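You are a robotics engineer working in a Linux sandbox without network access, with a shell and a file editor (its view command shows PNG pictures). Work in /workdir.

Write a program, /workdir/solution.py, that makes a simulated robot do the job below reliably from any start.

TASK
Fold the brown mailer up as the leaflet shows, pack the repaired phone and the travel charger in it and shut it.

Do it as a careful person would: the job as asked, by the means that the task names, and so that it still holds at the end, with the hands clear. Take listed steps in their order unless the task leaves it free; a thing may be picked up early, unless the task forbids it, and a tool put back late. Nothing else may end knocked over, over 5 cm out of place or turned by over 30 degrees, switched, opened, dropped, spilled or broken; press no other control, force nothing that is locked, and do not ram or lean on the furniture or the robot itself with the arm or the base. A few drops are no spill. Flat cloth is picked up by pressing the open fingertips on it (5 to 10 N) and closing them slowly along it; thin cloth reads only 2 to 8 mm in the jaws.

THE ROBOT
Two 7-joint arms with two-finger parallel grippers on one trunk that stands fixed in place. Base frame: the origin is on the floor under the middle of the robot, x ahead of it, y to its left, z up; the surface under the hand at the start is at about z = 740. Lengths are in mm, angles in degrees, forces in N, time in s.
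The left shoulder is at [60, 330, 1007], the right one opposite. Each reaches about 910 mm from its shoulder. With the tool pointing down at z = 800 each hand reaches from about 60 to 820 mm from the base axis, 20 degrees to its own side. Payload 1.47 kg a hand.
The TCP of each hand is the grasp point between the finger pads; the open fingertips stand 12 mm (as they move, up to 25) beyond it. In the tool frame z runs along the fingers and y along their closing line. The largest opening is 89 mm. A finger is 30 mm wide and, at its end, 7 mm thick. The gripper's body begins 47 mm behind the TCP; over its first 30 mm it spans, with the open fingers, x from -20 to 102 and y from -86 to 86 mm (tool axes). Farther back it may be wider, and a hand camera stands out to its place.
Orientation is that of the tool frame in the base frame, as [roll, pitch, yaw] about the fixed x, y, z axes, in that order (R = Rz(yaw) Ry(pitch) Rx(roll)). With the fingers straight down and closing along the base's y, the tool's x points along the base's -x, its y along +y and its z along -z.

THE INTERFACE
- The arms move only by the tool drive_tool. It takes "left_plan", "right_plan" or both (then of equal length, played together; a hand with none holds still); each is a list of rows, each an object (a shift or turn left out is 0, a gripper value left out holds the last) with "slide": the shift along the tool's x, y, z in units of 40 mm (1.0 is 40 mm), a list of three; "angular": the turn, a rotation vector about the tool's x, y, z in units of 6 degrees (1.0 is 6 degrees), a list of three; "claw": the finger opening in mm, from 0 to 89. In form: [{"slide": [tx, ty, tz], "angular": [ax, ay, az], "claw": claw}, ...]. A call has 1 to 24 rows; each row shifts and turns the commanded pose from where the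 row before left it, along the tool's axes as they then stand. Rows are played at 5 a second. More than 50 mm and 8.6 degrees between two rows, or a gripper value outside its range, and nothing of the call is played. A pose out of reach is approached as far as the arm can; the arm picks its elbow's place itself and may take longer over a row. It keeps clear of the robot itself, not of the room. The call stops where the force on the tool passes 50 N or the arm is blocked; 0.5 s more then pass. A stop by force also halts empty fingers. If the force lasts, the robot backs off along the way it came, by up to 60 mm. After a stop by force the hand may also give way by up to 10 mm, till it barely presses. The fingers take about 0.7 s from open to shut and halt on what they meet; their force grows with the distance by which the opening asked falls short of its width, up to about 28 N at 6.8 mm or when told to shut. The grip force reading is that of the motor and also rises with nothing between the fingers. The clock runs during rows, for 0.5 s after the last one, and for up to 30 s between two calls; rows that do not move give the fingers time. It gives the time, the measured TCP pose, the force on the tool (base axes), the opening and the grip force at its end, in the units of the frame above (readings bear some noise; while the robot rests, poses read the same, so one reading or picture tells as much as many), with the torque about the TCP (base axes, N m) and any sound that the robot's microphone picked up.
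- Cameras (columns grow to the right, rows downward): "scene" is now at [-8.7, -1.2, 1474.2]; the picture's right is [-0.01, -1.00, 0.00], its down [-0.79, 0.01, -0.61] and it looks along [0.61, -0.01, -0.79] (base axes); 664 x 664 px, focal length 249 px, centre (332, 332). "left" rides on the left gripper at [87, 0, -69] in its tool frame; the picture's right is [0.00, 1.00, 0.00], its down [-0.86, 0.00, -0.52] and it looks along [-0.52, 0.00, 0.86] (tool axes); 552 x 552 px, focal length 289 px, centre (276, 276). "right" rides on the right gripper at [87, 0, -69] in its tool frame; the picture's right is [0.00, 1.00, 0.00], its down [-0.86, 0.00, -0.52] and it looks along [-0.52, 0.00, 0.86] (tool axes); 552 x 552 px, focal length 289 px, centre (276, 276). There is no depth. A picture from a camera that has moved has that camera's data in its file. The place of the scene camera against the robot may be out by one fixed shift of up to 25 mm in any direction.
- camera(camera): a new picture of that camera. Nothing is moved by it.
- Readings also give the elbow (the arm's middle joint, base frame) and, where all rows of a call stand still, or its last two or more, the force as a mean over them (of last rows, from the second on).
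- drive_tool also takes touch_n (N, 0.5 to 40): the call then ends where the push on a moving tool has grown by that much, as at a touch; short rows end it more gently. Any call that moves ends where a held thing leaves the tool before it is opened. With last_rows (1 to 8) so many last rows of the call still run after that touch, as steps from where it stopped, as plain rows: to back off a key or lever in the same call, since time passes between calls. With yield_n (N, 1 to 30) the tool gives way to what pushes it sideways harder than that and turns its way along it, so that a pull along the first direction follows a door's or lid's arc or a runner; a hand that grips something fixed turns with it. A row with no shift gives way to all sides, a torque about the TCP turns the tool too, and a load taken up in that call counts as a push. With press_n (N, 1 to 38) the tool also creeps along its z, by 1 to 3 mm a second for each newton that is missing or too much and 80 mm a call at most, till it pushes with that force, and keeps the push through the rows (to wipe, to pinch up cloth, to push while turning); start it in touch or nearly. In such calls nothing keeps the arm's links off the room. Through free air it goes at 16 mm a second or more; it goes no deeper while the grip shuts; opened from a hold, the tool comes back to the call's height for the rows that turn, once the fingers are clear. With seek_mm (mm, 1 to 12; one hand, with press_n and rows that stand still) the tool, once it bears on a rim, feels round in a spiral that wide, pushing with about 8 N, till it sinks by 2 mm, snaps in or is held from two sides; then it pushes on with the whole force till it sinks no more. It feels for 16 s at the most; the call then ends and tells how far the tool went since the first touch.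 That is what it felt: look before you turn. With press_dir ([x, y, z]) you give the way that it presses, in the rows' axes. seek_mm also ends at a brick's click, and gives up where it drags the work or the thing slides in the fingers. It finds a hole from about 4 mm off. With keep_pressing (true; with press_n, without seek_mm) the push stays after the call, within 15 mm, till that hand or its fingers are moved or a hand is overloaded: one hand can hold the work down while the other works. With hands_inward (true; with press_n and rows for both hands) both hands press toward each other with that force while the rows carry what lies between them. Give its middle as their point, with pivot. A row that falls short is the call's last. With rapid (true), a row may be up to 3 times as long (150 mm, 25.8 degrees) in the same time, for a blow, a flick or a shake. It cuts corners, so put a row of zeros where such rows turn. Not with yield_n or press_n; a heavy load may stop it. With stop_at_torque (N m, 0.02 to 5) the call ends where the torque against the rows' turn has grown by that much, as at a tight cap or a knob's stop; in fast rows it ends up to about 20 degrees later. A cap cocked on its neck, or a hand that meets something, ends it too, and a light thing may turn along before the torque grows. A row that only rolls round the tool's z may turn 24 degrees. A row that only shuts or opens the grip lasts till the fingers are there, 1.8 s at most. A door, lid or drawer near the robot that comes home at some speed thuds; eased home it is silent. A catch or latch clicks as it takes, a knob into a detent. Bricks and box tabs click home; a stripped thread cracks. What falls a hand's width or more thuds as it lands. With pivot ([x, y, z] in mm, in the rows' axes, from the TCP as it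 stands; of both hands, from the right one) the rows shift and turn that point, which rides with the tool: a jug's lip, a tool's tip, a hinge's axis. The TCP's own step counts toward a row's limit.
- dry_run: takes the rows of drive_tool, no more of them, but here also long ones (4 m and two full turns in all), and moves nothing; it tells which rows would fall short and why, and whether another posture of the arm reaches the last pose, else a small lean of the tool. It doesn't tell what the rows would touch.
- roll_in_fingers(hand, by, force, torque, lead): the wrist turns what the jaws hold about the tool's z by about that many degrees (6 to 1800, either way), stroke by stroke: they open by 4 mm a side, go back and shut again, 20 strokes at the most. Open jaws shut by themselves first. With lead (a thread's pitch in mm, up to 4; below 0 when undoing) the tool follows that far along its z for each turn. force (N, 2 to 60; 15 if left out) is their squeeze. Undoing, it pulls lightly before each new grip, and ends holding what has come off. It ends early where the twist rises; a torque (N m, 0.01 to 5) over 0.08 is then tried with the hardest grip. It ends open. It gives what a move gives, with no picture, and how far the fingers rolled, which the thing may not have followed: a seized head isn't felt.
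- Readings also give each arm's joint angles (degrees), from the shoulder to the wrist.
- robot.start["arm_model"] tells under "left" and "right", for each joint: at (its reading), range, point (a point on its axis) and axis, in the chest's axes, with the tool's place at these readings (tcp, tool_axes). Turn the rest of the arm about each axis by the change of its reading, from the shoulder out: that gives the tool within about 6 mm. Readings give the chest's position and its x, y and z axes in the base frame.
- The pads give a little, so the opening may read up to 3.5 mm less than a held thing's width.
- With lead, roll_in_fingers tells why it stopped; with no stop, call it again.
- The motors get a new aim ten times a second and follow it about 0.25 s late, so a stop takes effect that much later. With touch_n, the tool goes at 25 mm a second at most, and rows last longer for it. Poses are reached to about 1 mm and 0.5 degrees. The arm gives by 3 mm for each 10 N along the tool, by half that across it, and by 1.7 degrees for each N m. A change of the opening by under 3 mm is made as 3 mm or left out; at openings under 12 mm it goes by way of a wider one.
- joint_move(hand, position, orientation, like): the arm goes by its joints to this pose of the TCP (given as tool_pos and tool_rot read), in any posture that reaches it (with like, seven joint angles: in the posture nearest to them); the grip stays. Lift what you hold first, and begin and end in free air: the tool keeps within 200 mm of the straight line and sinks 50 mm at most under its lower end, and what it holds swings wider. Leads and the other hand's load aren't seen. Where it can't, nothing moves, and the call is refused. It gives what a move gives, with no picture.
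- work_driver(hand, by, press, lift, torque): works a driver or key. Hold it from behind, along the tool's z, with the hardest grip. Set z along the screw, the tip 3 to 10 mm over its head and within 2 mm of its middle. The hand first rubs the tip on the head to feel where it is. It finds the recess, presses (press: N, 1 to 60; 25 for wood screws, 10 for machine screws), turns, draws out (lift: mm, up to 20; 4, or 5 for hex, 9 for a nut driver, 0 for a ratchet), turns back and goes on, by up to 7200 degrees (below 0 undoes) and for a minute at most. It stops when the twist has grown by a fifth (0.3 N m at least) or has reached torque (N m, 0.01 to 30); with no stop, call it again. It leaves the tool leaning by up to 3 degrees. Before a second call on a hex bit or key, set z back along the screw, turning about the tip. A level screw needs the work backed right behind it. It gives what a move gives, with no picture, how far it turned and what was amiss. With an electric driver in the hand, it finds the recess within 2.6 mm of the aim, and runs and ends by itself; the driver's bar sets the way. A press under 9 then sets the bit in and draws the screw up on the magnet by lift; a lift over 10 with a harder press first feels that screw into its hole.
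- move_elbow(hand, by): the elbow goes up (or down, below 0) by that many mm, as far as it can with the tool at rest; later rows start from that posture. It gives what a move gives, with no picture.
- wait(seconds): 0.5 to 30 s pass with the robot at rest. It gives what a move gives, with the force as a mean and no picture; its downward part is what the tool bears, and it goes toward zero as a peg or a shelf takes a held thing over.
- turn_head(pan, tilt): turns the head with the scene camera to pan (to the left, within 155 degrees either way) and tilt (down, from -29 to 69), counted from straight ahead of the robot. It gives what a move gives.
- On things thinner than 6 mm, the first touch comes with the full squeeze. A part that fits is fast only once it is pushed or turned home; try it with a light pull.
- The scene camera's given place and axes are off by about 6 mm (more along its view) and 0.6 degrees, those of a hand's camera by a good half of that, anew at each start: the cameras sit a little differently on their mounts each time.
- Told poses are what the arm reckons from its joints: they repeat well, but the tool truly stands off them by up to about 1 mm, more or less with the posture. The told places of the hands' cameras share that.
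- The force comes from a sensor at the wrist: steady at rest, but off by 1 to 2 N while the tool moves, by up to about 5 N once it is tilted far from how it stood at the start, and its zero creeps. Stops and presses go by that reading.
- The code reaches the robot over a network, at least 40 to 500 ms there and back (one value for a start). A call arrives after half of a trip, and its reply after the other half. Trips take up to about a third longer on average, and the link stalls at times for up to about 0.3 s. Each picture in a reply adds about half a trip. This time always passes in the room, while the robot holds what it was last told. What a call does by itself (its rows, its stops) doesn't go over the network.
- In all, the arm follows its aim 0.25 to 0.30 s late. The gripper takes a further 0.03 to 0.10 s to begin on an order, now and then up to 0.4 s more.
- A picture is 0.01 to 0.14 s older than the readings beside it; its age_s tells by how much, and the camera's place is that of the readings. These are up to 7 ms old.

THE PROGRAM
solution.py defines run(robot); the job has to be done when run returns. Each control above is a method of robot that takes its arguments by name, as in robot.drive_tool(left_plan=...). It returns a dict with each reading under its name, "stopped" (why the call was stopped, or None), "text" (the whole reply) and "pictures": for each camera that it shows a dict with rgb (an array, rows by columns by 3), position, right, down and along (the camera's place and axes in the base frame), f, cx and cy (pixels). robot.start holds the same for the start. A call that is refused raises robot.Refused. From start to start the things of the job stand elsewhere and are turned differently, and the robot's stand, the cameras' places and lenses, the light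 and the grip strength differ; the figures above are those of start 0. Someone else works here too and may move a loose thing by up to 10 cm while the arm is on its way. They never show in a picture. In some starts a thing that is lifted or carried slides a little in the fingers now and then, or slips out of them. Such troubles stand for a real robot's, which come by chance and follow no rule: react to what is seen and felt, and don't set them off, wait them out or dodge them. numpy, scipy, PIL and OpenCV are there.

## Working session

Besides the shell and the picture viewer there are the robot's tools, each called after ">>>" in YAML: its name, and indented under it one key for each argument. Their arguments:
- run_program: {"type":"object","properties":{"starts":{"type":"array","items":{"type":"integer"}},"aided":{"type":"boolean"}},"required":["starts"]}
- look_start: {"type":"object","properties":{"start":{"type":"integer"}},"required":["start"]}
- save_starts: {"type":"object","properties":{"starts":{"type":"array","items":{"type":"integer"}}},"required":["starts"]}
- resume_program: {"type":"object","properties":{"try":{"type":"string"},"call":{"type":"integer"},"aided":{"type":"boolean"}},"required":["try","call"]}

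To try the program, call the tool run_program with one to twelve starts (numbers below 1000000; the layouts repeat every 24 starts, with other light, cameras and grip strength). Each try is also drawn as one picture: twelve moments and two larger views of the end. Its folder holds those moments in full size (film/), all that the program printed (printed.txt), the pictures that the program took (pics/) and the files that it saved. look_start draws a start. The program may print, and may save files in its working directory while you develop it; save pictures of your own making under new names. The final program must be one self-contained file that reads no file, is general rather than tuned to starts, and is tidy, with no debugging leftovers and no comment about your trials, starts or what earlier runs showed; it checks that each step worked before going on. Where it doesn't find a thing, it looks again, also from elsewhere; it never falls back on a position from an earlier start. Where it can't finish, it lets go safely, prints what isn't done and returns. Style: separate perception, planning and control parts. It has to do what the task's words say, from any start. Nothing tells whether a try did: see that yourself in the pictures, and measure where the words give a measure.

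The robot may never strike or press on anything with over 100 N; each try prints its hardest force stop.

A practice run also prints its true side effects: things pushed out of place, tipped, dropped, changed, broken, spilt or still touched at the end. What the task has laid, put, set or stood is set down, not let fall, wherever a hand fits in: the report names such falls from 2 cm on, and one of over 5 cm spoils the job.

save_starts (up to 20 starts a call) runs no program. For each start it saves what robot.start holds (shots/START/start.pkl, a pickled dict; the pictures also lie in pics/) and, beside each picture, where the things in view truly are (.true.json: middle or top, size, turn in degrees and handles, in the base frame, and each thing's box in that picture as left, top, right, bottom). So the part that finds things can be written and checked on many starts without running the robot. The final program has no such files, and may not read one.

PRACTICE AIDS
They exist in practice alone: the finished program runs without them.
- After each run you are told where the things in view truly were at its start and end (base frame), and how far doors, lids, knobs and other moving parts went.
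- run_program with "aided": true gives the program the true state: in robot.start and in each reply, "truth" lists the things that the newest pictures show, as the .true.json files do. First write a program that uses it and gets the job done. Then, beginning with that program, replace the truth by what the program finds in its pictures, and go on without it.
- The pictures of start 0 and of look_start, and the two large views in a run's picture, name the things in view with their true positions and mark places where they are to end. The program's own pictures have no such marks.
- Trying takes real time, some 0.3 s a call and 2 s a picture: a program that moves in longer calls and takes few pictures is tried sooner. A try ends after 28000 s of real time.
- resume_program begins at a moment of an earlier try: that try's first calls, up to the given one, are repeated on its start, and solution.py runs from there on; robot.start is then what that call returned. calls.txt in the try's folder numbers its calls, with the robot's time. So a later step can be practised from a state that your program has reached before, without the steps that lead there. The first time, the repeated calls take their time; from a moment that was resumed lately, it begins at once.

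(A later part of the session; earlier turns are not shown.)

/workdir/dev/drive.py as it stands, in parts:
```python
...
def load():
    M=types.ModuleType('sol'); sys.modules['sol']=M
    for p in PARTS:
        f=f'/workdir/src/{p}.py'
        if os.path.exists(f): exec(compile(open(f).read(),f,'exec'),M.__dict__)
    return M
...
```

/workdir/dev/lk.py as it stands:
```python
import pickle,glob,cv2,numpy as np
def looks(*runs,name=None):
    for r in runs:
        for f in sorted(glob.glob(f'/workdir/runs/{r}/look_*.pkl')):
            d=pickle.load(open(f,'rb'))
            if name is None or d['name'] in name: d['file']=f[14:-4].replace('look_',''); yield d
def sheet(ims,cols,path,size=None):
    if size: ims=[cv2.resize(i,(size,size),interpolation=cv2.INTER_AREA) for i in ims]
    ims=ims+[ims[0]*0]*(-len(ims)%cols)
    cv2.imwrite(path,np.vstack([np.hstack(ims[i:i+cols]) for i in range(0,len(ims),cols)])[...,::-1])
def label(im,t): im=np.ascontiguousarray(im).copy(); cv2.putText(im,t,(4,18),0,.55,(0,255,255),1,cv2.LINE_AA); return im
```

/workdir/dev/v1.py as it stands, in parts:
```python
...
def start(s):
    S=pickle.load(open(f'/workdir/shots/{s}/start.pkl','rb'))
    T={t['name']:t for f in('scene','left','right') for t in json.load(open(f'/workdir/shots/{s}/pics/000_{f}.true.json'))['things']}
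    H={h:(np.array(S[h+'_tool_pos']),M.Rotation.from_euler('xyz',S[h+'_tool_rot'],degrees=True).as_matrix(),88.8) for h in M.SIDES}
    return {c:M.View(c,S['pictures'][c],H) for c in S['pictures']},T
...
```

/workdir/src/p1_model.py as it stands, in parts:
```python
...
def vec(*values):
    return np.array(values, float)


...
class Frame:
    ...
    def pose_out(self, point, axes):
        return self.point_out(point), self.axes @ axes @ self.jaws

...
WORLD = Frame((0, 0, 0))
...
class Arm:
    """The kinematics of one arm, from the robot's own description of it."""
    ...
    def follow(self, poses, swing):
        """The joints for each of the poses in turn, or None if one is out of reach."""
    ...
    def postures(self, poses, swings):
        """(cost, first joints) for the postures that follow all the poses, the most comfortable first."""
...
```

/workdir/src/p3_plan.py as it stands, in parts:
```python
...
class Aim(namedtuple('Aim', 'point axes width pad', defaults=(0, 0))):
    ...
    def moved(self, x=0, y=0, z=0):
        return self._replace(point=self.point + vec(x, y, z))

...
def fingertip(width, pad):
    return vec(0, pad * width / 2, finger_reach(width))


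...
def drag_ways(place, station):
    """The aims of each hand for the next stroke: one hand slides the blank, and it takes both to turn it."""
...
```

```bash
cd /workdir; cmp solution.py keep/v4.py && echo same; head -5 runs/082_start493/printed.txt; ls runs/082_start493 runs/082_start493/pics; cut -c1-260 runs/082_start493/calls.txt | sed -n 1,90p
```

```text
same
Trouble while trying to bring the mailer to the hands: the right arm does not get into a posture for its next move.
Trouble while trying to bring the mailer to the hands: the right arm does not get into a posture for its next move.
Trouble while trying to bring the mailer to the hands: the right arm does not get into a posture for its next move.
Trouble while trying to bring the mailer to the hands: the right arm does not get into a posture for its next move.
Trouble while trying to bring the mailer to the hands: the right arm does not get into a posture for its next move.
runs/082_start493:
calls.txt
film
film.png
pics
printed.txt
solution.py

runs/082_start493/pics:
000_left.json
000_left.png
000_right.json
000_right.png
000_scene.json
000_scene.png
018_scene.json
018_scene.png
024_right.json
024_right.png
030_right.json
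030_right.png
033_right.json
033_right.png
045_left.json
045_left.png
052_left.json
052_left.png
054_left.json
054_left.png
060_scene.json
060_scene.png
078_scene.json
078_scene.png
080_scene.json
080_scene.png
081_scene.json
081_scene.png
082_scene.json
082_scene.png
083_scene.json
083_scene.png
084_scene.json
084_scene.png
085_scene.json
085_scene.png
086_scene.json
086_scene.png
087_scene.json
087_scene.png
088_scene.json
088_scene.png
089_scene.json
089_scene.png
090_scene.json
090_scene.png
091_scene.json
091_scene.png
092_scene.json
092_scene.png
093_scene.json
093_scene.png
094_scene.json
094_scene.png
095_scene.json
095_scene.png
096_scene.json
096_scene.png
097_scene.json
097_scene.png
098_scene.json
098_scene.png
099_scene.json
099_scene.png
100_scene.json
100_scene.png
101_scene.json
101_scene.png
102_scene.json
102_scene.png
1 1.2 s turn_head
2 2.6 s joint_move
3 4.1 s joint_move
4 5.7 s joint_move
5 7.4 s joint_move
6 8.8 s joint_move
7 10.2 s joint_move
8 11.7 s joint_move
9 13.2 s joint_move
10 14.6 s joint_move
11 16.2 s joint_move
12 17.8 s joint_move
13 19.9 s joint_move
14 21.3 s joint_move
15 21.6 s camera
16 23.1 s drive_tool
17 25.2 s joint_move
18 27.2 s joint_move
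19 29.1 s joint_move
20 29.3 s camera
21 31.7 s joint_move
22 33.9 s joint_move
23 36.2 s joint_move
24 38.5 s joint_move
25 38.7 s camera
26 41.2 s joint_move
27 41.4 s camera
28 43.1 s joint_move
29 44.6 s joint_move
30 46.1 s joint_move
31 48.2 s joint_move
32 49.5 s joint_move
33 51.2 s drive_tool
34 53.2 s joint_move
35 55.2 s joint_move
36 57.2 s joint_move
37 57.4 s camera
38 59.8 s joint_move
39 62.0 s joint_move
40 64.2 s joint_move
41 66.3 s joint_move
42 66.5 s camera
43 68.9 s joint_move
44 69.1 s camera
45 70.7 s joint_move
46 72.1 s joint_move
47 73.4 s joint_move
48 75.5 s joint_move
49 77.8 s camera
50 81.2 s drive_tool
51 82.8 s joint_move
52 84.2 s joint_move
53 85.9 s joint_move
54 88.2 s joint_move
55 89.5 s drive_tool
56 91.1 s drive_tool
57 99.2 s drive_tool
58 101.5 s drive_tool
59 103.0 s joint_move
60 104.4 s joint_move
61 105.7 s joint_move
62 107.6 s joint_move
63 107.8 s camera
64 111.2 s drive_tool
65 111.5 s camera
66 112.8 s camera
67 114.2 s camera
68 115.6 s camera
69 117.0 s camera
70 118.3 s camera
71 119.7 s camera
72 121.1 s camera
73 122.5 s camera
74 123.9 s camera
75 125.3 s camera
76 126.6 s camera
77 128.1 s camera
78 129.5 s camera
79 131.0 s camera
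80 132.5 s camera
81 133.9 s camera
82 135.4 s camera
83 136.9 s camera
84 138.3 s camera
85 139.8 s camera
86 141.2 s camera
87 142.7 s camera
```

```bash
cd /workdir; cat src/p4_control.py
```

```text
# ======================================================================== control

GIVE = 0.55  # mm that the arm gives for each newton
SWINGS, CARRY_SWINGS, ROLL_SWINGS = (0, 20, 40, 55, 70), (0, 30, 55), (55, 62, 70)  # how far the elbow may swing out


class Link:
    """The line to the robot, with its latest readings."""

    def __init__(self, robot):
        self.robot, self.readings, self.clicks = robot, robot.start, 0

    def call(self, name, **arguments):
        try:
            reply = getattr(self.robot, name)(**arguments)
        except self.robot.Refused as refusal:
            raise Trouble(f'{name} was refused: {refusal}') from None
        if 'left_tool_pos' in reply:
            self.readings = reply
        self.clicks += sum(line.count('click') for line in reply['text'].splitlines() if 'heard' in line)
        return reply

    def wait(self, seconds):
        self.call('wait', seconds=seconds)

    def picture(self, camera):
        return self.call('camera', camera=camera)['pictures'][camera]


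class Hand:
    """One hand. Aims, shifts and forces are in its present frame."""

    def __init__(self, link, name):
        self.link, self.name = link, name
        self.frame = self.home = Frame(STATION, flipped=name == 'left')
        self.arm = Arm(link.robot.start, name)
        self.width, self.zero, self.command = self.opening(), np.zeros(3), self.pose()
        self.hold, self.pinching, self.partner = None, False, None

    @contextmanager
    def working_in(self, frame):
        before, self.frame = self.frame, frame
        try:
            yield
        finally:
            self.frame = before

    def reading(self, name):
        return np.array(self.link.readings[f'{self.name}_{name}'])

    def pose(self):
        return self.reading('tool_pos'), Rotation.from_euler('xyz', self.reading('tool_rot'), degrees=True).as_matrix()

    def opening(self):
        return float(self.reading('grip_width'))

    def force(self):
        """The force that the work puts on the tool."""
        return (self.reading('contact_force') - self.zero) @ self.frame.axes

    def place(self, pad=0, commanded=False):
        """Where the hand is, or is told to be, as an aim."""
        tcp, axes = self.frame.pose_in(*(self.command if commanded else self.pose()))
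        width = self.width if commanded else self.opening()
        return Aim(tcp + axes @ fingertip(width, pad), axes, width, pad)

    def settle(self):
        """In free air: takes the present pose as the commanded one and the present force as none."""
        self.command, self.zero = self.pose(), self.reading('contact_force')

    def resync(self, loaded=True):
        """Works out the commanded pose after a call that ended by itself."""
        (tcp, axes), load = self.pose(), self.reading('contact_force') - self.zero
        self.command = tcp - (GIVE * load if loaded and np.linalg.norm(load) > 2.5 else 0), axes

    def check_hold(self):
        if self.hold and not (self.opening() > 0.6 if self.pinching else self.force()[2] > 3):
            self.resync()
            self.hold = None
            raise Trouble(f'the {self.name} hand has lost its hold')

    def target(self, aim):
        return self.frame.pose_out(aim.point - aim.axes @ fingertip(aim.width, aim.pad), aim.axes)

    def row(self, tcp, axes, width):
        """The row that leads toward a pose; the commanded pose follows it."""
        here, now = self.command
        slide, turn = (tcp - here) @ now, turn_between(now, axes)
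        slide *= min(1, 49 / (np.linalg.norm(slide) + 1e-9))
        turn *= min(1, (23 if np.abs(turn[:2]).max() < 1e-3 else 8.5) / (np.linalg.norm(turn) + 1e-9))
        row = {'slide': (slide / 40).tolist(), 'angular': (turn / 6).tolist()}
        if width != self.width:
            row['claw'] = self.width = float(width)
        self.command = here + now @ slide, now @ Rotation.from_rotvec(np.radians(turn)).as_matrix()
        return row

    def go(self, aims, step=40, turn=8, touch=None, carrying=False, rows=24):
        """Moves through the aims, in rows of at most step and turn. True if a touch ended the move.

        Before every so many rows it makes sure that the other hand still has its hold.
        """
        stops, (here, now) = [], self.command
        for aim in aims:
            tcp, axes = self.target(aim)
            spin = turn_between(now, axes)
            count = int(np.ceil(max(np.linalg.norm(tcp - here) / step, np.linalg.norm(spin) / turn, 1)))
            stops += [(here + (tcp - here) * part, now @ Rotation.from_rotvec(np.radians(spin * part)).as_matrix(),
                       aim.width) for part in np.arange(1, count + 1) / count]
            here, now = tcp, axes
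        for _ in range(40):
            if not stops:
                return False
            self.partner.check_hold()
            plan = {f'{self.name}_plan': [self.row(*stop) for stop in stops[:rows]]}
            reply = self.link.call('drive_tool', **plan, **({'touch_n': touch} if touch else {}))
            stopped = reply['stopped']
            if stopped and 'left the tool' in stopped:
                self.resync(loaded=False)
                if carrying:
                    raise Trouble('the load slipped from the fingers')
                stops = stops[max(0, int(re.search(r'row (\d+)|$', stopped).group(1) or 1) - 1):]
            elif stopped or 'out of reach' in reply['text']:
                self.resync(loaded='now the measured' not in (stopped or ''))
                if touch and stopped and 'as was asked' in stopped:
                    return True
                short = re.search(r'.*out of reach.*|$', reply['text']).group()
                raise Trouble(f'the {self.name} hand was stopped: {stopped or short}')
            else:
                stops = stops[rows:]
        raise Trouble(f'the {self.name} hand does not get on')

    def shift(self, offset, **how):
        aim = self.place(commanded=True)
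        return self.go([aim.moved(*offset)], **how)

    def grip(self, width):
        """Sets the opening with the TCP at rest, and gives the opening reached."""
        self.link.call('drive_tool', **{f'{self.name}_plan': [{'claw': float(width)}]})
        self.width = width
        return self.opening()

    def push(self, force, rounds=3, tolerance=2):
        """Shifts the hand till it pushes with this force."""
        for _ in range(rounds):
            missing = vec(*force) + self.force()
            if np.abs(missing).max() < tolerance:
                break
            self.shift(missing * 0.5, step=6)

    def ease(self):
        self.push((0, 0, 0))
        self.resync()

    def keep_pressing(self, force):
        down = -self.command[1][2]
        self.link.call('drive_tool', **{f'{self.name}_plan': [{}] * 2}, press_n=force, keep_pressing=True,
                       press_dir=down.tolist())
        self.resync()

    def swing_to(self, pose, joints):
        """One move by the joints. True if it got there."""
        try:
            reply = self.link.call('joint_move', hand=self.name, position=pose[0].tolist(), like=joints.tolist(),
                                   orientation=Rotation.from_matrix(pose[1]).as_euler('xyz', degrees=True).tolist())
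        except Trouble:
            return False
        self.settle()
        return not reply['stopped']

    def enter(self, aims, swings=SWINGS):
        """Goes by the joints to the first aim, in a posture that suits all of them."""
        poses = [self.target(aim) for aim in aims]
        if aims[0].width != self.width:
            self.grip(aims[0].width)
        for _, joints in self.arm.postures(poses, swings):
            for stop in self.arm.passage(self.reading('joint angles'), joints):
                self.swing_to(self.arm.forward(stop), stop)
            if self.swing_to(poses[0], joints):
                return
        raise Trouble(f'the {self.name} arm does not get into a posture for its next move')

    def touch_down(self, aim, by=(), above=10, below=9):
        """Comes down on an aim, by way of others, till it touches, and gives the height at which it did."""
        self.go([*by, aim.moved(z=above)])
        self.settle()
        if not self.go([aim.moved(z=-below)], step=4, touch=2):
            raise Trouble(f'the {self.name} hand felt nothing where it came down')
        return self.place(aim.pad).point[2]

    def press(self, aim, force, by=()):
        """Holds the work down at an aim, and keeps doing so while the other hand works."""
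        by = by or [aim._replace(point=vec(*aim.point[:2], 110))]
        self.enter([aim.aside(), by[0], aim])
        self.touch_down(aim, by)
        self.push(force, rounds=4)
        self.keep_pressing(-force[2])
        self.hold = aim

    def pinch(self, aim, width, later=(), swings=SWINGS, aside=(-10, 160)):
        """Takes card by its faces, coming along the fingers with that opening."""
        around = aim.opened(width)
        self.enter([around.aside(*aside), around.drawn_back(100), around, *later], swings)
        self.go([around.drawn_back(100), around.drawn_back(45)])
        self.settle()
        self.hold, self.pinching = aim, True
        if self.go([around], touch=6):
            raise Trouble(f'the {self.name} fingers met the edge of the card')
        self.grip(15)
        if self.grip(0) < 0.6:
            raise Trouble(f'the {self.name} fingers found no card')

    def withdraw(self):
        """Eases off, lets go, and leaves for the place beside the mailer: along the fingers, or up from a press."""
        pressing = self.hold and not self.pinching
        if self.hold:
            self.ease()
        if self.pinching:
            self.grip(min(WIDE, round(self.opening()) + 26))
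        self.hold, self.pinching = None, False
        with self.working_in(self.home):
            aim = self.place(commanded=True)
            if aim.point[0] < 235 or aim.point[2] < 140:
                back = aim.drawn_back(80) if aim.point[2] < 140 and not pressing else aim
                x, y, z = back.point
                self.go([back._replace(point=vec(*point)) for point in (
                    (x, y, z), (x, y, max(z, 115)), (max(x, 260), y, max(z, 150)),
                    (max(x, 260), np.clip(y, -50, 20), max(z, 150)))])

    def rest(self):
        """Goes out of the head camera's view of the bench."""
        with self.working_in(self.home):
            if np.linalg.norm(self.place().point - REST.point) > 25:
                self.enter([REST.opened(self.width)], swings=(30, 55))


def drag_along(link, ways, force):
    """The hands press down at the first of their aims, in the base frame, and go through the others in step."""
    plans = {}
    for hand, aims in ways.items():
        with hand.working_in(WORLD):
            hand.enter([aims[0].moved(z=100)] + aims[::4], CARRY_SWINGS)
            hand.touch_down(aims[0])
            hand.command = hand.target(aims[0])
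            plans[f'{hand.name}_plan'] = [hand.row(*hand.target(aim), aim.width) for aim in aims[:1] * 5 + aims]
    link.call('drive_tool', **plans, press_n=force, touch_n=force + 18)
    for hand in ways:
        hand.resync()
        with hand.working_in(WORLD):
            aim = hand.place(commanded=True)
            hand.go([aim.moved(z=30), aim.moved(*50 * unit(hand.arm.shoulder[:2] - aim.point[:2]), 115)])
```

```bash
cd /workdir; cat src/p3_plan.py
```

```text
# ======================================================================== planning
# Plans for the mailer are for the right hand, in the mailer's frame; the left hand takes them mirrored.

class Aim(namedtuple('Aim', 'point axes width pad', defaults=(0, 0))):
    """A pose of the hand, given by its fingertips: their middle (pad 0) or the edge of one pad (1 or -1)."""

    def moved(self, x=0, y=0, z=0):
        return self._replace(point=self.point + vec(x, y, z))

    def drawn_back(self, distance):
        return self._replace(point=self.point - self.axes[:, 2] * distance)

    def opened(self, width):
        """The same pose of the TCP with another opening."""
        shift = fingertip(width, self.pad) - fingertip(self.width, self.pad)
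        return self._replace(point=self.point + self.axes @ shift, width=width)

    def turned(self, turn, pivot):
        return self._replace(point=pivot + turn @ (self.point - pivot), axes=turn @ self.axes)

    def aside(self, y=-10, z=160):
        """The same attitude at the place beside the mailer where the arm is free to change its posture."""
        return self._replace(point=vec(260, y, z))


def fingertip(width, pad):
    return vec(0, pad * width / 2, finger_reach(width))


def tool(toward, lean, camera):
    """Axes of a hand that leans from upright toward an azimuth, with its camera on the given side."""
    z = -rot(heading(toward + 90), lean) @ UP
    camera = vec(*camera)
    x = unit(camera - z * (camera @ z))
    return np.stack([x, np.cross(z, x), z], 1)


OUTWARD, INWARD, FORWARD, REARWARD = (1, 0, 0), (-1, 0, 0), (0, -1, 0), (0, 1, 0)


def arc(hinge, radius, angle, outward):
    return vec(*hinge) + radius * (np.cos(np.radians(angle)) * vec(*outward) + np.sin(np.radians(angle)) * UP)


def against(folds, name, spot, axes, gap=0):
    """The aim at which the shut fingers just touch a panel's outer face, near a spot of the flat blank."""
    panel_axes, origin = panel_poses(folds)[name]
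    point = origin + panel_axes @ vec(*spot, 0)
    fingers = (point + SHUT_FINGERS @ axes.T - origin) @ panel_axes
    depth = fingers[within(fingers, PANELS[name].outline), 2].max()
    return Aim(point - panel_axes[:, 2] * (depth + CARD / 2 + gap), axes)


WALLS_UP = {'front': 84, 'back': 84}
TRAY = {'front': 89, 'back': 89}
REST = Aim(vec(390, -90, 220), tool(0, 0, REARWARD), WIDE)
LOOK_LOW = Aim(vec(120, -40, 190), tool(0, 15, FORWARD), WIDE)
LOOK_HIGH = Aim(vec(130, -10, 270), tool(0, 15, FORWARD), WIDE)
LOOK_WIDE = Aim(vec(200, -95, 300), tool(0, 25, FORWARD), WIDE)
LOOK_SIDE = Aim(vec(200, -50, 130), tool(0, 55, FORWARD), WIDE)
CALIBRATION = [Aim(vec(110, -50, 210), tool(0, 15, FORWARD), WIDE),
               Aim(vec(40, 20, 200), tool(0, 0, OUTWARD), WIDE),
               Aim(vec(60, 110, 200), tool(0, 10, heading(60)), WIDE)]
HOLD_BACK = Aim(vec(20, 90, CARD), tool(90, 24, REARWARD), WIDE)
HOLD_FRONT_OF_BASE = Aim(vec(20, -22, CARD), tool(-90, 15, FORWARD), WIDE)
HOLD_BACK_OF_BASE = Aim(vec(50, 12, CARD), tool(0, 0, FORWARD), WIDE)
HOLD_FLAP = Aim(vec(195, 0, CARD), tool(0, 20, OUTWARD), WIDE)
HOLD_BASE = Aim(vec(40, -3, CARD), tool(0, 20, OUTWARD))
HOLD_RIM = Aim(vec(88.5, -5, 70), tool(0, 85, FORWARD))
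PINCH_FRONT = Aim(vec(40, -56.5, 28), tool(0, 15, OUTWARD))
PINCH_SIDE = Aim(vec(95, -10, 25), tool(0, 0, FORWARD))


def front_edge(x):
    """One open finger just outside the flat front wall's edge."""
    return Aim(vec(x, -117, 0), tool(-90, 6, OUTWARD), 50, 1)


def under_lid(angle):
    """Raising the back wall from under the far end of the lid."""
    return Aim(arc((63, 56.5, CARD / 2), 188, angle, REARWARD),
               tool(4, ramp(angle, (5, 140), (60, 45)), (0, ramp(angle, (5, 50), (-0.3, 0)), 1)))


def on_front(angle):
    axes = rot('x', ramp(angle, (35, 70, 110), (12, 10, 0))) @ tool(0, 5, heading(8))
    return against({'front': angle}, 'front', (66, -105), axes)


def on_ear(wall, angle, gap=0):
    if wall == 'back':
        axes = tool(ramp(angle, (30, 130), (0, -20)), ramp(angle, (60, 140), (48, 35)),
                    (ramp(angle, (30, 130), (0.15, -0.15)), -1, 0))
    else:
        axes = tool(0, 30, (0.15, -1, 0))
    name = f'right {wall} ear'
    return against({**WALLS_UP, name: angle}, name, (133, 82 if wall == 'back' else -82), axes, gap)


BACK_CREASE = vec(70, 56.5, CARD / 2)


def on_lid_corner(back, lid):
    """Holding the lid's lower corner from the side, for these angles of the back wall and the lid."""
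    return Aim(arc(BACK_CREASE, 82, back, REARWARD), rot('x', back + lid - 90) @ tool(0, 86, UP))


def under_flap(angle):
    axes = tool(0, ramp(angle, (20, 90), (48, 28)), FORWARD) @ rot('z', ramp(angle, (30, 80), (25, 0)))
    spot = ramp(angle, (25, 90), (208, 202)), ramp(angle, (15, 80), (-30, -10))
    return against({'right outer': angle, 'right top': ramp(angle, (20, 90), (4, 10))}, 'right inner', spot, axes)


def rolling():
    """The inner finger takes the flap over and down into the tray, while the outer one backs the wall."""
    return [Aim(vec(x, -10, z), tool(0, lean, FORWARD), width, 1) for x, z, lean, width in (
        (88, 98, 26, 0), (76, 91, 24, 20), (66, 80, 22, 42), (62, 71, 20, 48), (61, 63, 18, 48), (60, 52, 10, 47),
        (60, 40, 3, 46), (61, 30, 0, 44))]


def rolling_again():
    """The outer finger pushes up a wall that has sprung open, while the inner one passes over its bent flap."""
    return [Aim(vec(x, -10, z), tool(0, lean, FORWARD), width, -1) for x, z, lean, width in (
        (210, 90, 48, 80), (185, 15, 48, 80), (152, 18, 48, 80), (141, 30, 48, 80), (128, 43, 44, 72),
        (112, 50, 32, 58))] + rolling()[3:]


def squeezing():
    """The fingers close on the rolled wall, down by its tabs."""
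    return [Aim(vec(x, -10, z), tool(0, 0, FORWARD), width, 1) for x, z, width in (
        (66, 20, 36), (72, 12, 29), (77, 10, 24), (81, 10, 20), (85, 11, 16), (89, 12, 12), (91.5, 13, 8))]


def rolled(side):
    """The folds of a side once its tabs have clicked home."""
    return {f'{side} {name}': angle
            for name, angle in (('front ear', 90), ('back ear', 90), ('outer', 90), ('top', 80), ('inner', 99))}


def sprung(side):
    """The folds of a side that was rolled in and let go before its tabs clicked."""
    return {f'{side} outer': 45, f'{side} top': 45, f'{side} inner': 72}


def on_wing(angle, gap=0):
    lid = ramp(angle, (0, 15, 70, 110, 150), (3, 9, 5, 1, -3))
    axes = tool(ramp(angle, (0, 150), (10, -10)), 70, FORWARD)
    return against({**TRAY, 'lid': lid, 'right wing': angle}, 'right wing', (128, 178), axes, gap)


LID_CREASE = vec(0, 57, 62.2)
LID_LENGTH = 109.8


def on_tuck(lid, tuck):
    """Holding the tuck flap by its faces; both angles are from upright, toward the front."""
    crease = LID_CREASE + rot('x', lid) @ UP * LID_LENGTH
    return Aim(crease + rot('x', tuck) @ vec(10, 0, 24), rot('x', tuck) @ tool(0, 12, INWARD))


def nudging():
    """The fingertips nudge the side wall to a known place, so that they can bear on its rim and miss the wing."""
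    return [HOLD_RIM._replace(point=vec(x, -5, z)) for x, z in (
        (112, 110), (112, 54), (104, 54), (100, 54), *[(96.2, 54)] * 3, (102, 54), (102, 80))]


def shutting(lid):
    """The rear finger brings the lid down, while the front one bends the tuck flap in behind the front wall."""
    along = ramp(lid, (-45, 0, 32, 42, 54), (92, 88, 95, 95, 74))
    lean = ramp(lid, (-45, 0, 32, 42, 54, 70, 90), (-15, -8, -4, 0, 12, 24, 20))
    axes = rot('x', lean) @ tool(0, 0, INWARD)
    end = LID_CREASE + rot('x', lid) @ vec(10, CARD / 2, LID_LENGTH)
    down = axes[:, 2] if lid < lean else -rot('x', lid) @ UP
    return Aim(end + down * (LID_LENGTH - along), axes, ramp(lid, (33, 42, 71, 77), (WIDE, 38, 38, 66)), 1)


# Plans for moving things about are in the base frame, with heights counted from the bench.

STATION = vec(450, 0, -90)
TURNING_SPOT = vec(25, 110)
MIDDLE = vec(0, 45, 0)
DRAG_SPOTS = (((190, 0), (-190, 0)), ((0, 205), (0, -88)), ((135, 0), (-190, 0)), ((190, 0), (-135, 0)))


def station_behind(edge):
    """Where the mailer is folded: between the arms, with room for a finger between it and the bench's edge."""
    return vec(np.clip(edge + 155, STATION[0], STATION[0] + 24), *STATION[1:])


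def calibration_place(place):
    """A place near the blank, as near as both hands reach, for the views that calibrate the cameras."""
    return place_around(np.clip(middle_of(place), (440, -200), (530, 200)), STATION[2])


def middle_of(place):
    return Frame(place).point_out(MIDDLE)[:2]


def place_around(middle, yaw):
    return vec(*(middle - (rot('z', yaw) @ MIDDLE)[:2]), yaw)


def between(place, goal, part):
    return place_around(middle_of(place) + (middle_of(goal) - middle_of(place)) * part,
                        place[2] + (goal[2] - place[2]) * part)


def next_place(place, station):
    """Where the blank goes next on its way to the station; a large turn is made where there is room for it."""
    turn = wrap(station[2] - place[2])
    spot, near = (station[:2] + TURNING_SPOT, 60) if abs(turn) > 30 else (middle_of(station), 150)
    return place_around(spot, place[2] + turn * (np.linalg.norm(middle_of(place) - spot) < near))


def dragging(place, goal, spot):
    """A fingertip presses on a spot of the blank and goes further than it, since the card lags behind."""
    return [Aim(Frame(between(place, goal, part)).point_out(vec(*spot, CARD - BENCH)), tool(0, 0, (1, 0, 0)))
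            for part in np.linspace(-0.14, 1.14, 17)]


def drag_ways(place, station):
    """The aims of each hand for the next stroke: one hand slides the blank, and it takes both to turn it."""
    goal = next_place(place, station)
    if goal[2] == place[2]:
        return {'left' if place[1] > 0 else 'right': dragging(place, goal, (0, 0))}
    for turn in range(66, 0, -6):
        end = place_around(middle_of(goal), place[2] + np.clip(goal[2] - place[2], -turn, turn))
        for pair in DRAG_SPOTS:
            for right, left in permutations([dragging(place, end, spot) for spot in pair]):
                if all(b.point[1] - a.point[1] > 160 and min(a.point[0], b.point[0]) > station[0] - 135
                       for a, b in zip(right, left)):
                    return {'right': right, 'left': left}
    return {'right': dragging(place, place + vec(60, 0, 0), (0, 0))}


def route_cover(place, station):
    """Points that the blank passes over on its way to the station."""
    rim = np.vstack([np.linspace(a, b, 4) for panel in PANELS.values()
                     for a, b in zip(panel.outline, np.roll(panel.outline, -1, 0))])
    rim, places = np.c_[rim, np.zeros(len(rim))], [place]
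    for _ in range(3):
        places += [between(places[-1], next_place(places[-1], station), part) for part in np.linspace(0, 1, 16)]
    return np.vstack([Frame(place).point_out(rim)[:, :2] for place in places])


def room_taken(mailer, station):
    """Points that a thing laid aside keeps clear of: the blank's route, or the standing mailer and its lid."""
    if not mailer.folds:
        return route_cover(mailer.place, station)
    return Frame(mailer.place).point_out(bench_grid(span(-175, 175, 30), span(-90, 240, 30), 0)).reshape(-1, 3)[:, :2]


def parking_spots(thing, place, taken, arm, reach):
    """Places for a thing that lie clear of the taken points and within that reach, the nearest first."""
    spots = [vec(x, arm.outward * y, yaw)
             for x in span(340, 775, 15) for y in span(0, 390, 15) for yaw in (place[2], 90)]
    spots = [spot for spot in spots if 330 < np.linalg.norm(spot[:2] - arm.shoulder[:2]) < reach]
    spots.sort(key=lambda spot: np.linalg.norm(spot[:2] - place[:2]) + abs(spot[1])
               + 0.5 * abs(wrap(spot[2] - place[2], 180)))
    return (spot for spot in spots if distances_to(thing, spot, taken).min() > 38)


def seat_in(mailer, thing, side):
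    """Where a thing belongs in the mailer, with the charger toward that side."""
    x, y, yaw = thing.seat
    return vec(*Frame(mailer.place).point_out(vec(x * side, y, 0))[:2], mailer.place[2] + yaw)


def in_tray(mailer, place):
    return within(Frame(mailer.place).point_in(vec(*place[:2], BENCH)), PANELS['base'].outline)


def grasps(thing, place, lean, packing):
    """Ways to take a thing from above; for packing it is held high, and across the mailer."""
    for across in (thing.held_across,) if packing or thing.size[1] > WIDE - 20 else (0, 1):
        for camera in place[2] + 90 * across + vec(90, 270):
            height = (8 if packing else 4) + 15 * abs(np.sin(np.radians(lean)))
            yield Aim(vec(*place[:2], height), tool(camera, lean, heading(camera)), thing.size[across])


def carried(aim, place, goal):
    """The aim that goes with a held thing from one place to another."""
    return aim.turned(rot('z', goal[2] - place[2]), vec(*place[:2], 0)).moved(*(goal[:2] - place[:2]))


LOW, OVER_THE_RIM, BESIDE = 42, 80, 240


def carry_way(place, goal, mailer):
    """Places and heights that end above the goal. They lead round a standing lid, and in over a side wall."""
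    def straight(first, last, height):
        return [(first + (last - first) * part, height) for part in (0, 0.33, 0.67, 1)]

    if not mailer.folds or in_tray(mailer, place):
        return straight(place, goal, OVER_THE_RIM if mailer.folds else LOW)
    frame = Frame(mailer.place)
    x, y, _ = frame.point_in(vec(*place[:2], BENCH))
    clear = vec(*frame.point_out(vec(np.sign(x) * max(abs(x), BESIDE), y, 0))[:2], place[2])
    if not in_tray(mailer, goal):
        return [(place, LOW), *straight(clear, goal, LOW)]
    beside = vec(*frame.point_out(vec(np.sign(x) * BESIDE, -5, 0))[:2], goal[2])
    return [(place, LOW), *straight(clear, beside, LOW), (beside, OVER_THE_RIM), (goal, OVER_THE_RIM)]


def room_for(aim, obstacles):
    """How far the hand at an aim stays from the nearest of the points, and how far ahead it reaches."""
    tcp = WORLD.point_out(aim.point - aim.axes @ fingertip(aim.width, aim.pad))
    balls = hand_spheres(tcp, aim.axes, aim.width, own=False)
    gaps = np.linalg.norm(obstacles[:, None] - balls[:, :3], axis=-1) - balls[:, 3]
    return gaps.min(initial=100), (balls[:, 0] + balls[:, 3]).max()
```

View /workdir/runs/082_start493/film.png

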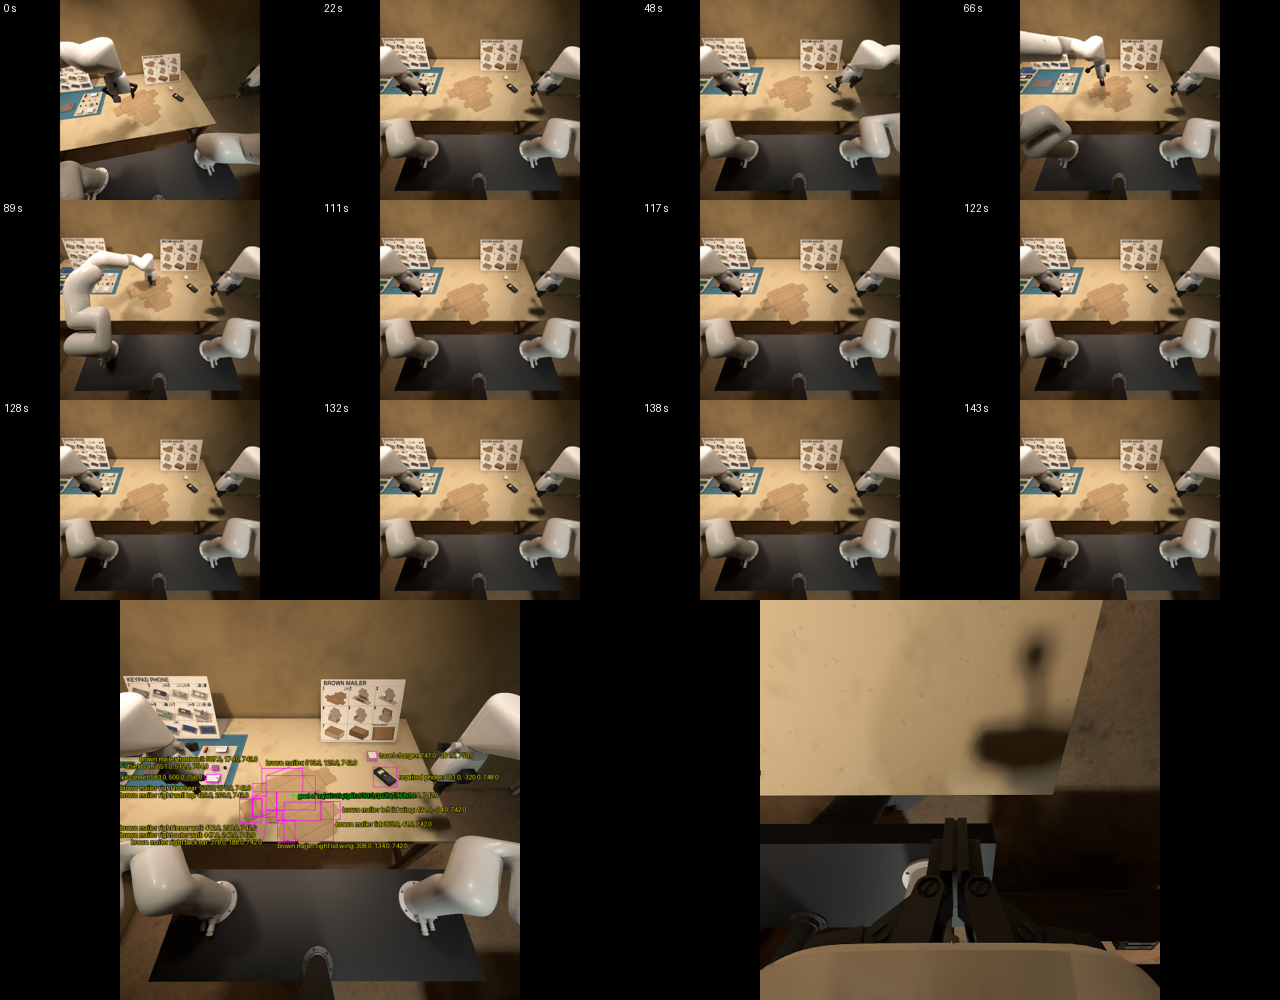

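```bash
cd /workdir/dev; cat w2.py; ls ../shots | head -30; cat > w3.py <<'E'
import drive,pickle,numpy as np,glob
M=drive.load()
st=pickle.load(open(sorted(glob.glob('../shots/*/start.pkl'))[0],'rb'))
arms={n:M.Arm(st,n) for n in M.SIDES}
def target(aim): return M.WORLD.pose_out(aim.point-aim.axes@M.fingertip(aim.width,aim.pad),aim.axes)
def ok(name,aims): return arms[name].postures([target(a) for a in [aims[0].moved(z=100)]+aims[::4]],M.CARRY_SWINGS)
if __name__=='__main__':
    for sx in(450,460,474):
        station=M.vec(sx,0,-90); ways=M.drag_ways(M.vec(513,129,121),station)
        for n,aims in ways.items():
            print(sx,n,aims[0].point,aims[-1].point,len(ok(n,aims)),'from shoulder',[round(np.linalg.norm(a.point[:2]-arms[n].shoulder[:2])) for a in(aims[0],aims[-1])])
            for sw in M.CARRY_SWINGS:
                p=arms[n].follow([target(a) for a in [aims[0].moved(z=100)]+aims[::4]],sw)
                print('    ',sw,None if p is None else np.minimum(p-arms[n].low,arms[n].high-p).min(0))
E
python w3.py
```

```text
"""Planning only: parks, drags and packs on each layout, with disturbances."""
from w1 import *
import sys
rng=np.random.default_rng(int(sys.argv[1])); jig=float(sys.argv[2])
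def room_on_way(w,plan,thing):
    edges=M.mailer_edges(M.state_of(w.mailer)).points; edges=edges[edges[:,2]>750]; A=plan.aims[1:-2]; out=[]
    from scipy.spatial.transform import Rotation as Ro
    for a,b in zip(A,A[1:]):
        sp=M.turn_between(a.axes,b.axes)
        for t in np.linspace(0,1,8): out.append(M.room_for(M.Aim(a.point+(b.point-a.point)*t,a.axes@Ro.from_rotvec(np.radians(sp*t)).as_matrix(),a.width),edges)[0])
    return out[0],min(out)
def nudge(w,thing):
    for _ in range(100):
        p=w.things[thing]+np.r_[M.heading(rng.uniform(0,360))[:2]*rng.uniform(60,100),0]
        rim=M.mailer_edges(M.state_of(w.mailer)).points; rim=rim[rim[:,2]<765,:2]
        o=[M.outline_of(t,a) for t,a in w.things.items() if t!=thing]
        if M.distances_to(thing,p,np.vstack([rim,*o])).min()>10 and p[1]>-330 and p[0]<800 and not(M.on_blank(M.Frame(w.mailer.place).point_in(np.r_[p[:2],740])) and not w.mailer.folds) and not M.in_tray(w.mailer,p): w.things[thing]=p; return
for s in map(int,sys.argv[3:] or range(24)):
    w=setup(s); out=[]; t0=time.time(); old=[M.outline_of(t,a) for t,a in w.things.items()]
    cl=w.sight.clutter(w.overview)
    for t,a in w.things.items(): cl=cl[M.distances_to(t,a,cl)>28]
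    cl=cl[~M.on_blank(M.Frame(w.mailer.place).point_in(np.c_[cl,np.full(len(cl),740)]),12)]; w.sight.clutter=lambda v:cl
    def carry(work,thing,choices,packing=False):
        mailer=packing
        if rng.random()<jig: nudge(w,thing); out.append('~'); return
        p=M.plan_carry(work,thing,choices,mailer); lean=np.degrees(np.arccos(-p.grasp.axes[2,2]))
        out.append(f'{thing.name[0]}{p.hand.name[0]}{work.things[thing][:2].round().astype(int)}'+(f'>{p.goal[:2].round().astype(int)}l{lean:.0f}' if not mailer else '')+(' room%.0f/%.0f'%room_on_way(w,p,thing) if w.mailer.folds else '')+f' c{p.cost:.0f}'); work.things[thing]=p.goal
        if packing: w.boxed.add(thing)
    def drag(link,ways,f):
        a=list(ways.values()); P=w.mailer.place; F=M.Frame(P)
        p0=[x[0].point[:2]+(x[-1].point[:2]-x[0].point[:2])*0 for x in a]; goal=M.next_place(P,w.station)
        turn=np.clip(goal[2]-P[2],-60,60) if len(a)>1 else 0
        w.know(M.Mailer(M.place_around(M.middle_of(goal),P[2]+turn),{})); out.append('d')
    M.carry,M.drag_along=carry,drag
    try:
        for k in range(20):
            if M.at_station(w) and not M.in_the_way(w): break
            M.bring_to_station(w)
        else: out.append('ENDLESS')
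        w.assume({**M.TRAY,**M.rolled('left'),**M.rolled('right'),'lid':-43,'tuck':86,'left wing':87,'right wing':87})
        w.free_hands=w.take_overview=lambda:0; M.find_things=lambda w:0; out.append('|')
        for k in range(20):
            if len(w.boxed)<2: M.pack(w)
        assert len(w.boxed)==2
    except M.Trouble as e: out.append(f'TROUBLE {e} {w.things}')
    print(s,' '.join(out).replace('[ ','[').replace('  ',' '),f'{time.time()-t0:.0f}s',flush=True)
0
1
10
11
12
13
14
15
16
17
18
19
2
20
21
22
23
3
4
5
6
7
8
9
450 right [602.4 -42.2   2.7] [660.4  49.2   2.7] 3 from shoulder [614, 710]
     0 [142.8  52.2 174.5  50.6 174.5 111.4 142.6]
     30 [156.   48.2 128.7  49.2 137.  107.5 125.3]
     55 [157.5  40.9 104.2  47.3 112.8 100.1 115.1]
450 left [426.1 294.4   2.7] [336.9 248.6   2.7] 3 from shoulder [368, 289]
     0 [158.1 105.2 169.4  15.2 174.6 116.5 158.5]
     30 [ 71.4  87.   64.6  19.6 118.2 124.9 118.8]
     55 [ 83.   62.4  70.9  22.  100.7 108.6 108.1]
460 right [601.  -42.2   2.7] [671.8  49.2   2.7] 3 from shoulder [613, 720]
     0 [143.5  46.8 174.   40.7 174.  106.9 142.9]
     30 [153.5  43.3 128.5  39.1 136.9 103.3 125.1]
     55 [157.3  37.5 104.   37.  112.8  97.2 114.9]
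460 left [424.7 294.4   2.7] [348.3 248.6   2.7] 3 from shoulder [366, 300]
     0 [158.6 104.9 168.8  17.3 174.6 116.7 159.1]
     30 [ 70.9  87.   64.1  21.7 118.6 124.9 119.4]
     55 [ 82.7  62.4  70.6  24.1 100.9 108.6 108.6]
474 right [599.  -42.2   2.7] [687.8  49.2   2.7] 0 from shoulder [611, 733]
     0 None
     30 None
     55 None
474 left [422.7 294.4   2.7] [364.3 248.6   2.7] 3 from shoulder [364, 315]
     0 [162.4 104.6 167.4  20.3 174.5 117.1 160.3]
     30 [ 70.3  87.1  63.5  24.7 119.2 124.9 120.4]
     55 [ 82.3  62.4  70.3  27.  101.2 108.6 109.5]
```

```bash
cd /workdir/dev; cat > ends.py <<'E'
"""Sheets of the last look inside and the last look at the lid, for the starts of a run."""
import sys,glob,cv2,numpy as np
run=sys.argv[1]; a=[];b=[]
for d in sorted(glob.glob(f'/workdir/runs/{run}_start*'),key=lambda d:int(d.split('start')[-1])):
    num=lambda f:int(f.split('/')[-1].split('_')[0])
    R=sorted(glob.glob(d+'/pics/*_right.png'),key=num); L=sorted(glob.glob(d+'/pics/*_left.png'),key=num)
    for out,f,crop in((a,R[-1],(slice(60,420),slice(100,460))),(b,L[-1],(slice(60,420),slice(100,460)))):
        im=cv2.imread(f)[crop].astype(np.float32); im=(255*np.clip(im/np.percentile(im,99),0,1)**0.8).astype(np.uint8)
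        im=np.ascontiguousarray(im); cv2.putText(im,d.split('start')[-1]+' #%d'%num(f),(4,20),0,.6,(0,255,255),2); out.append(im)
for ims,name in((a,'in.png'),(b,'lid.png')):
    ims+=[ims[0]*0]*(-len(ims)%4); cv2.imwrite(name,np.vstack([np.hstack(ims[i:i+4]) for i in range(0,len(ims),4)]))
E
python ends.py 082
```

```text
(no output)
```

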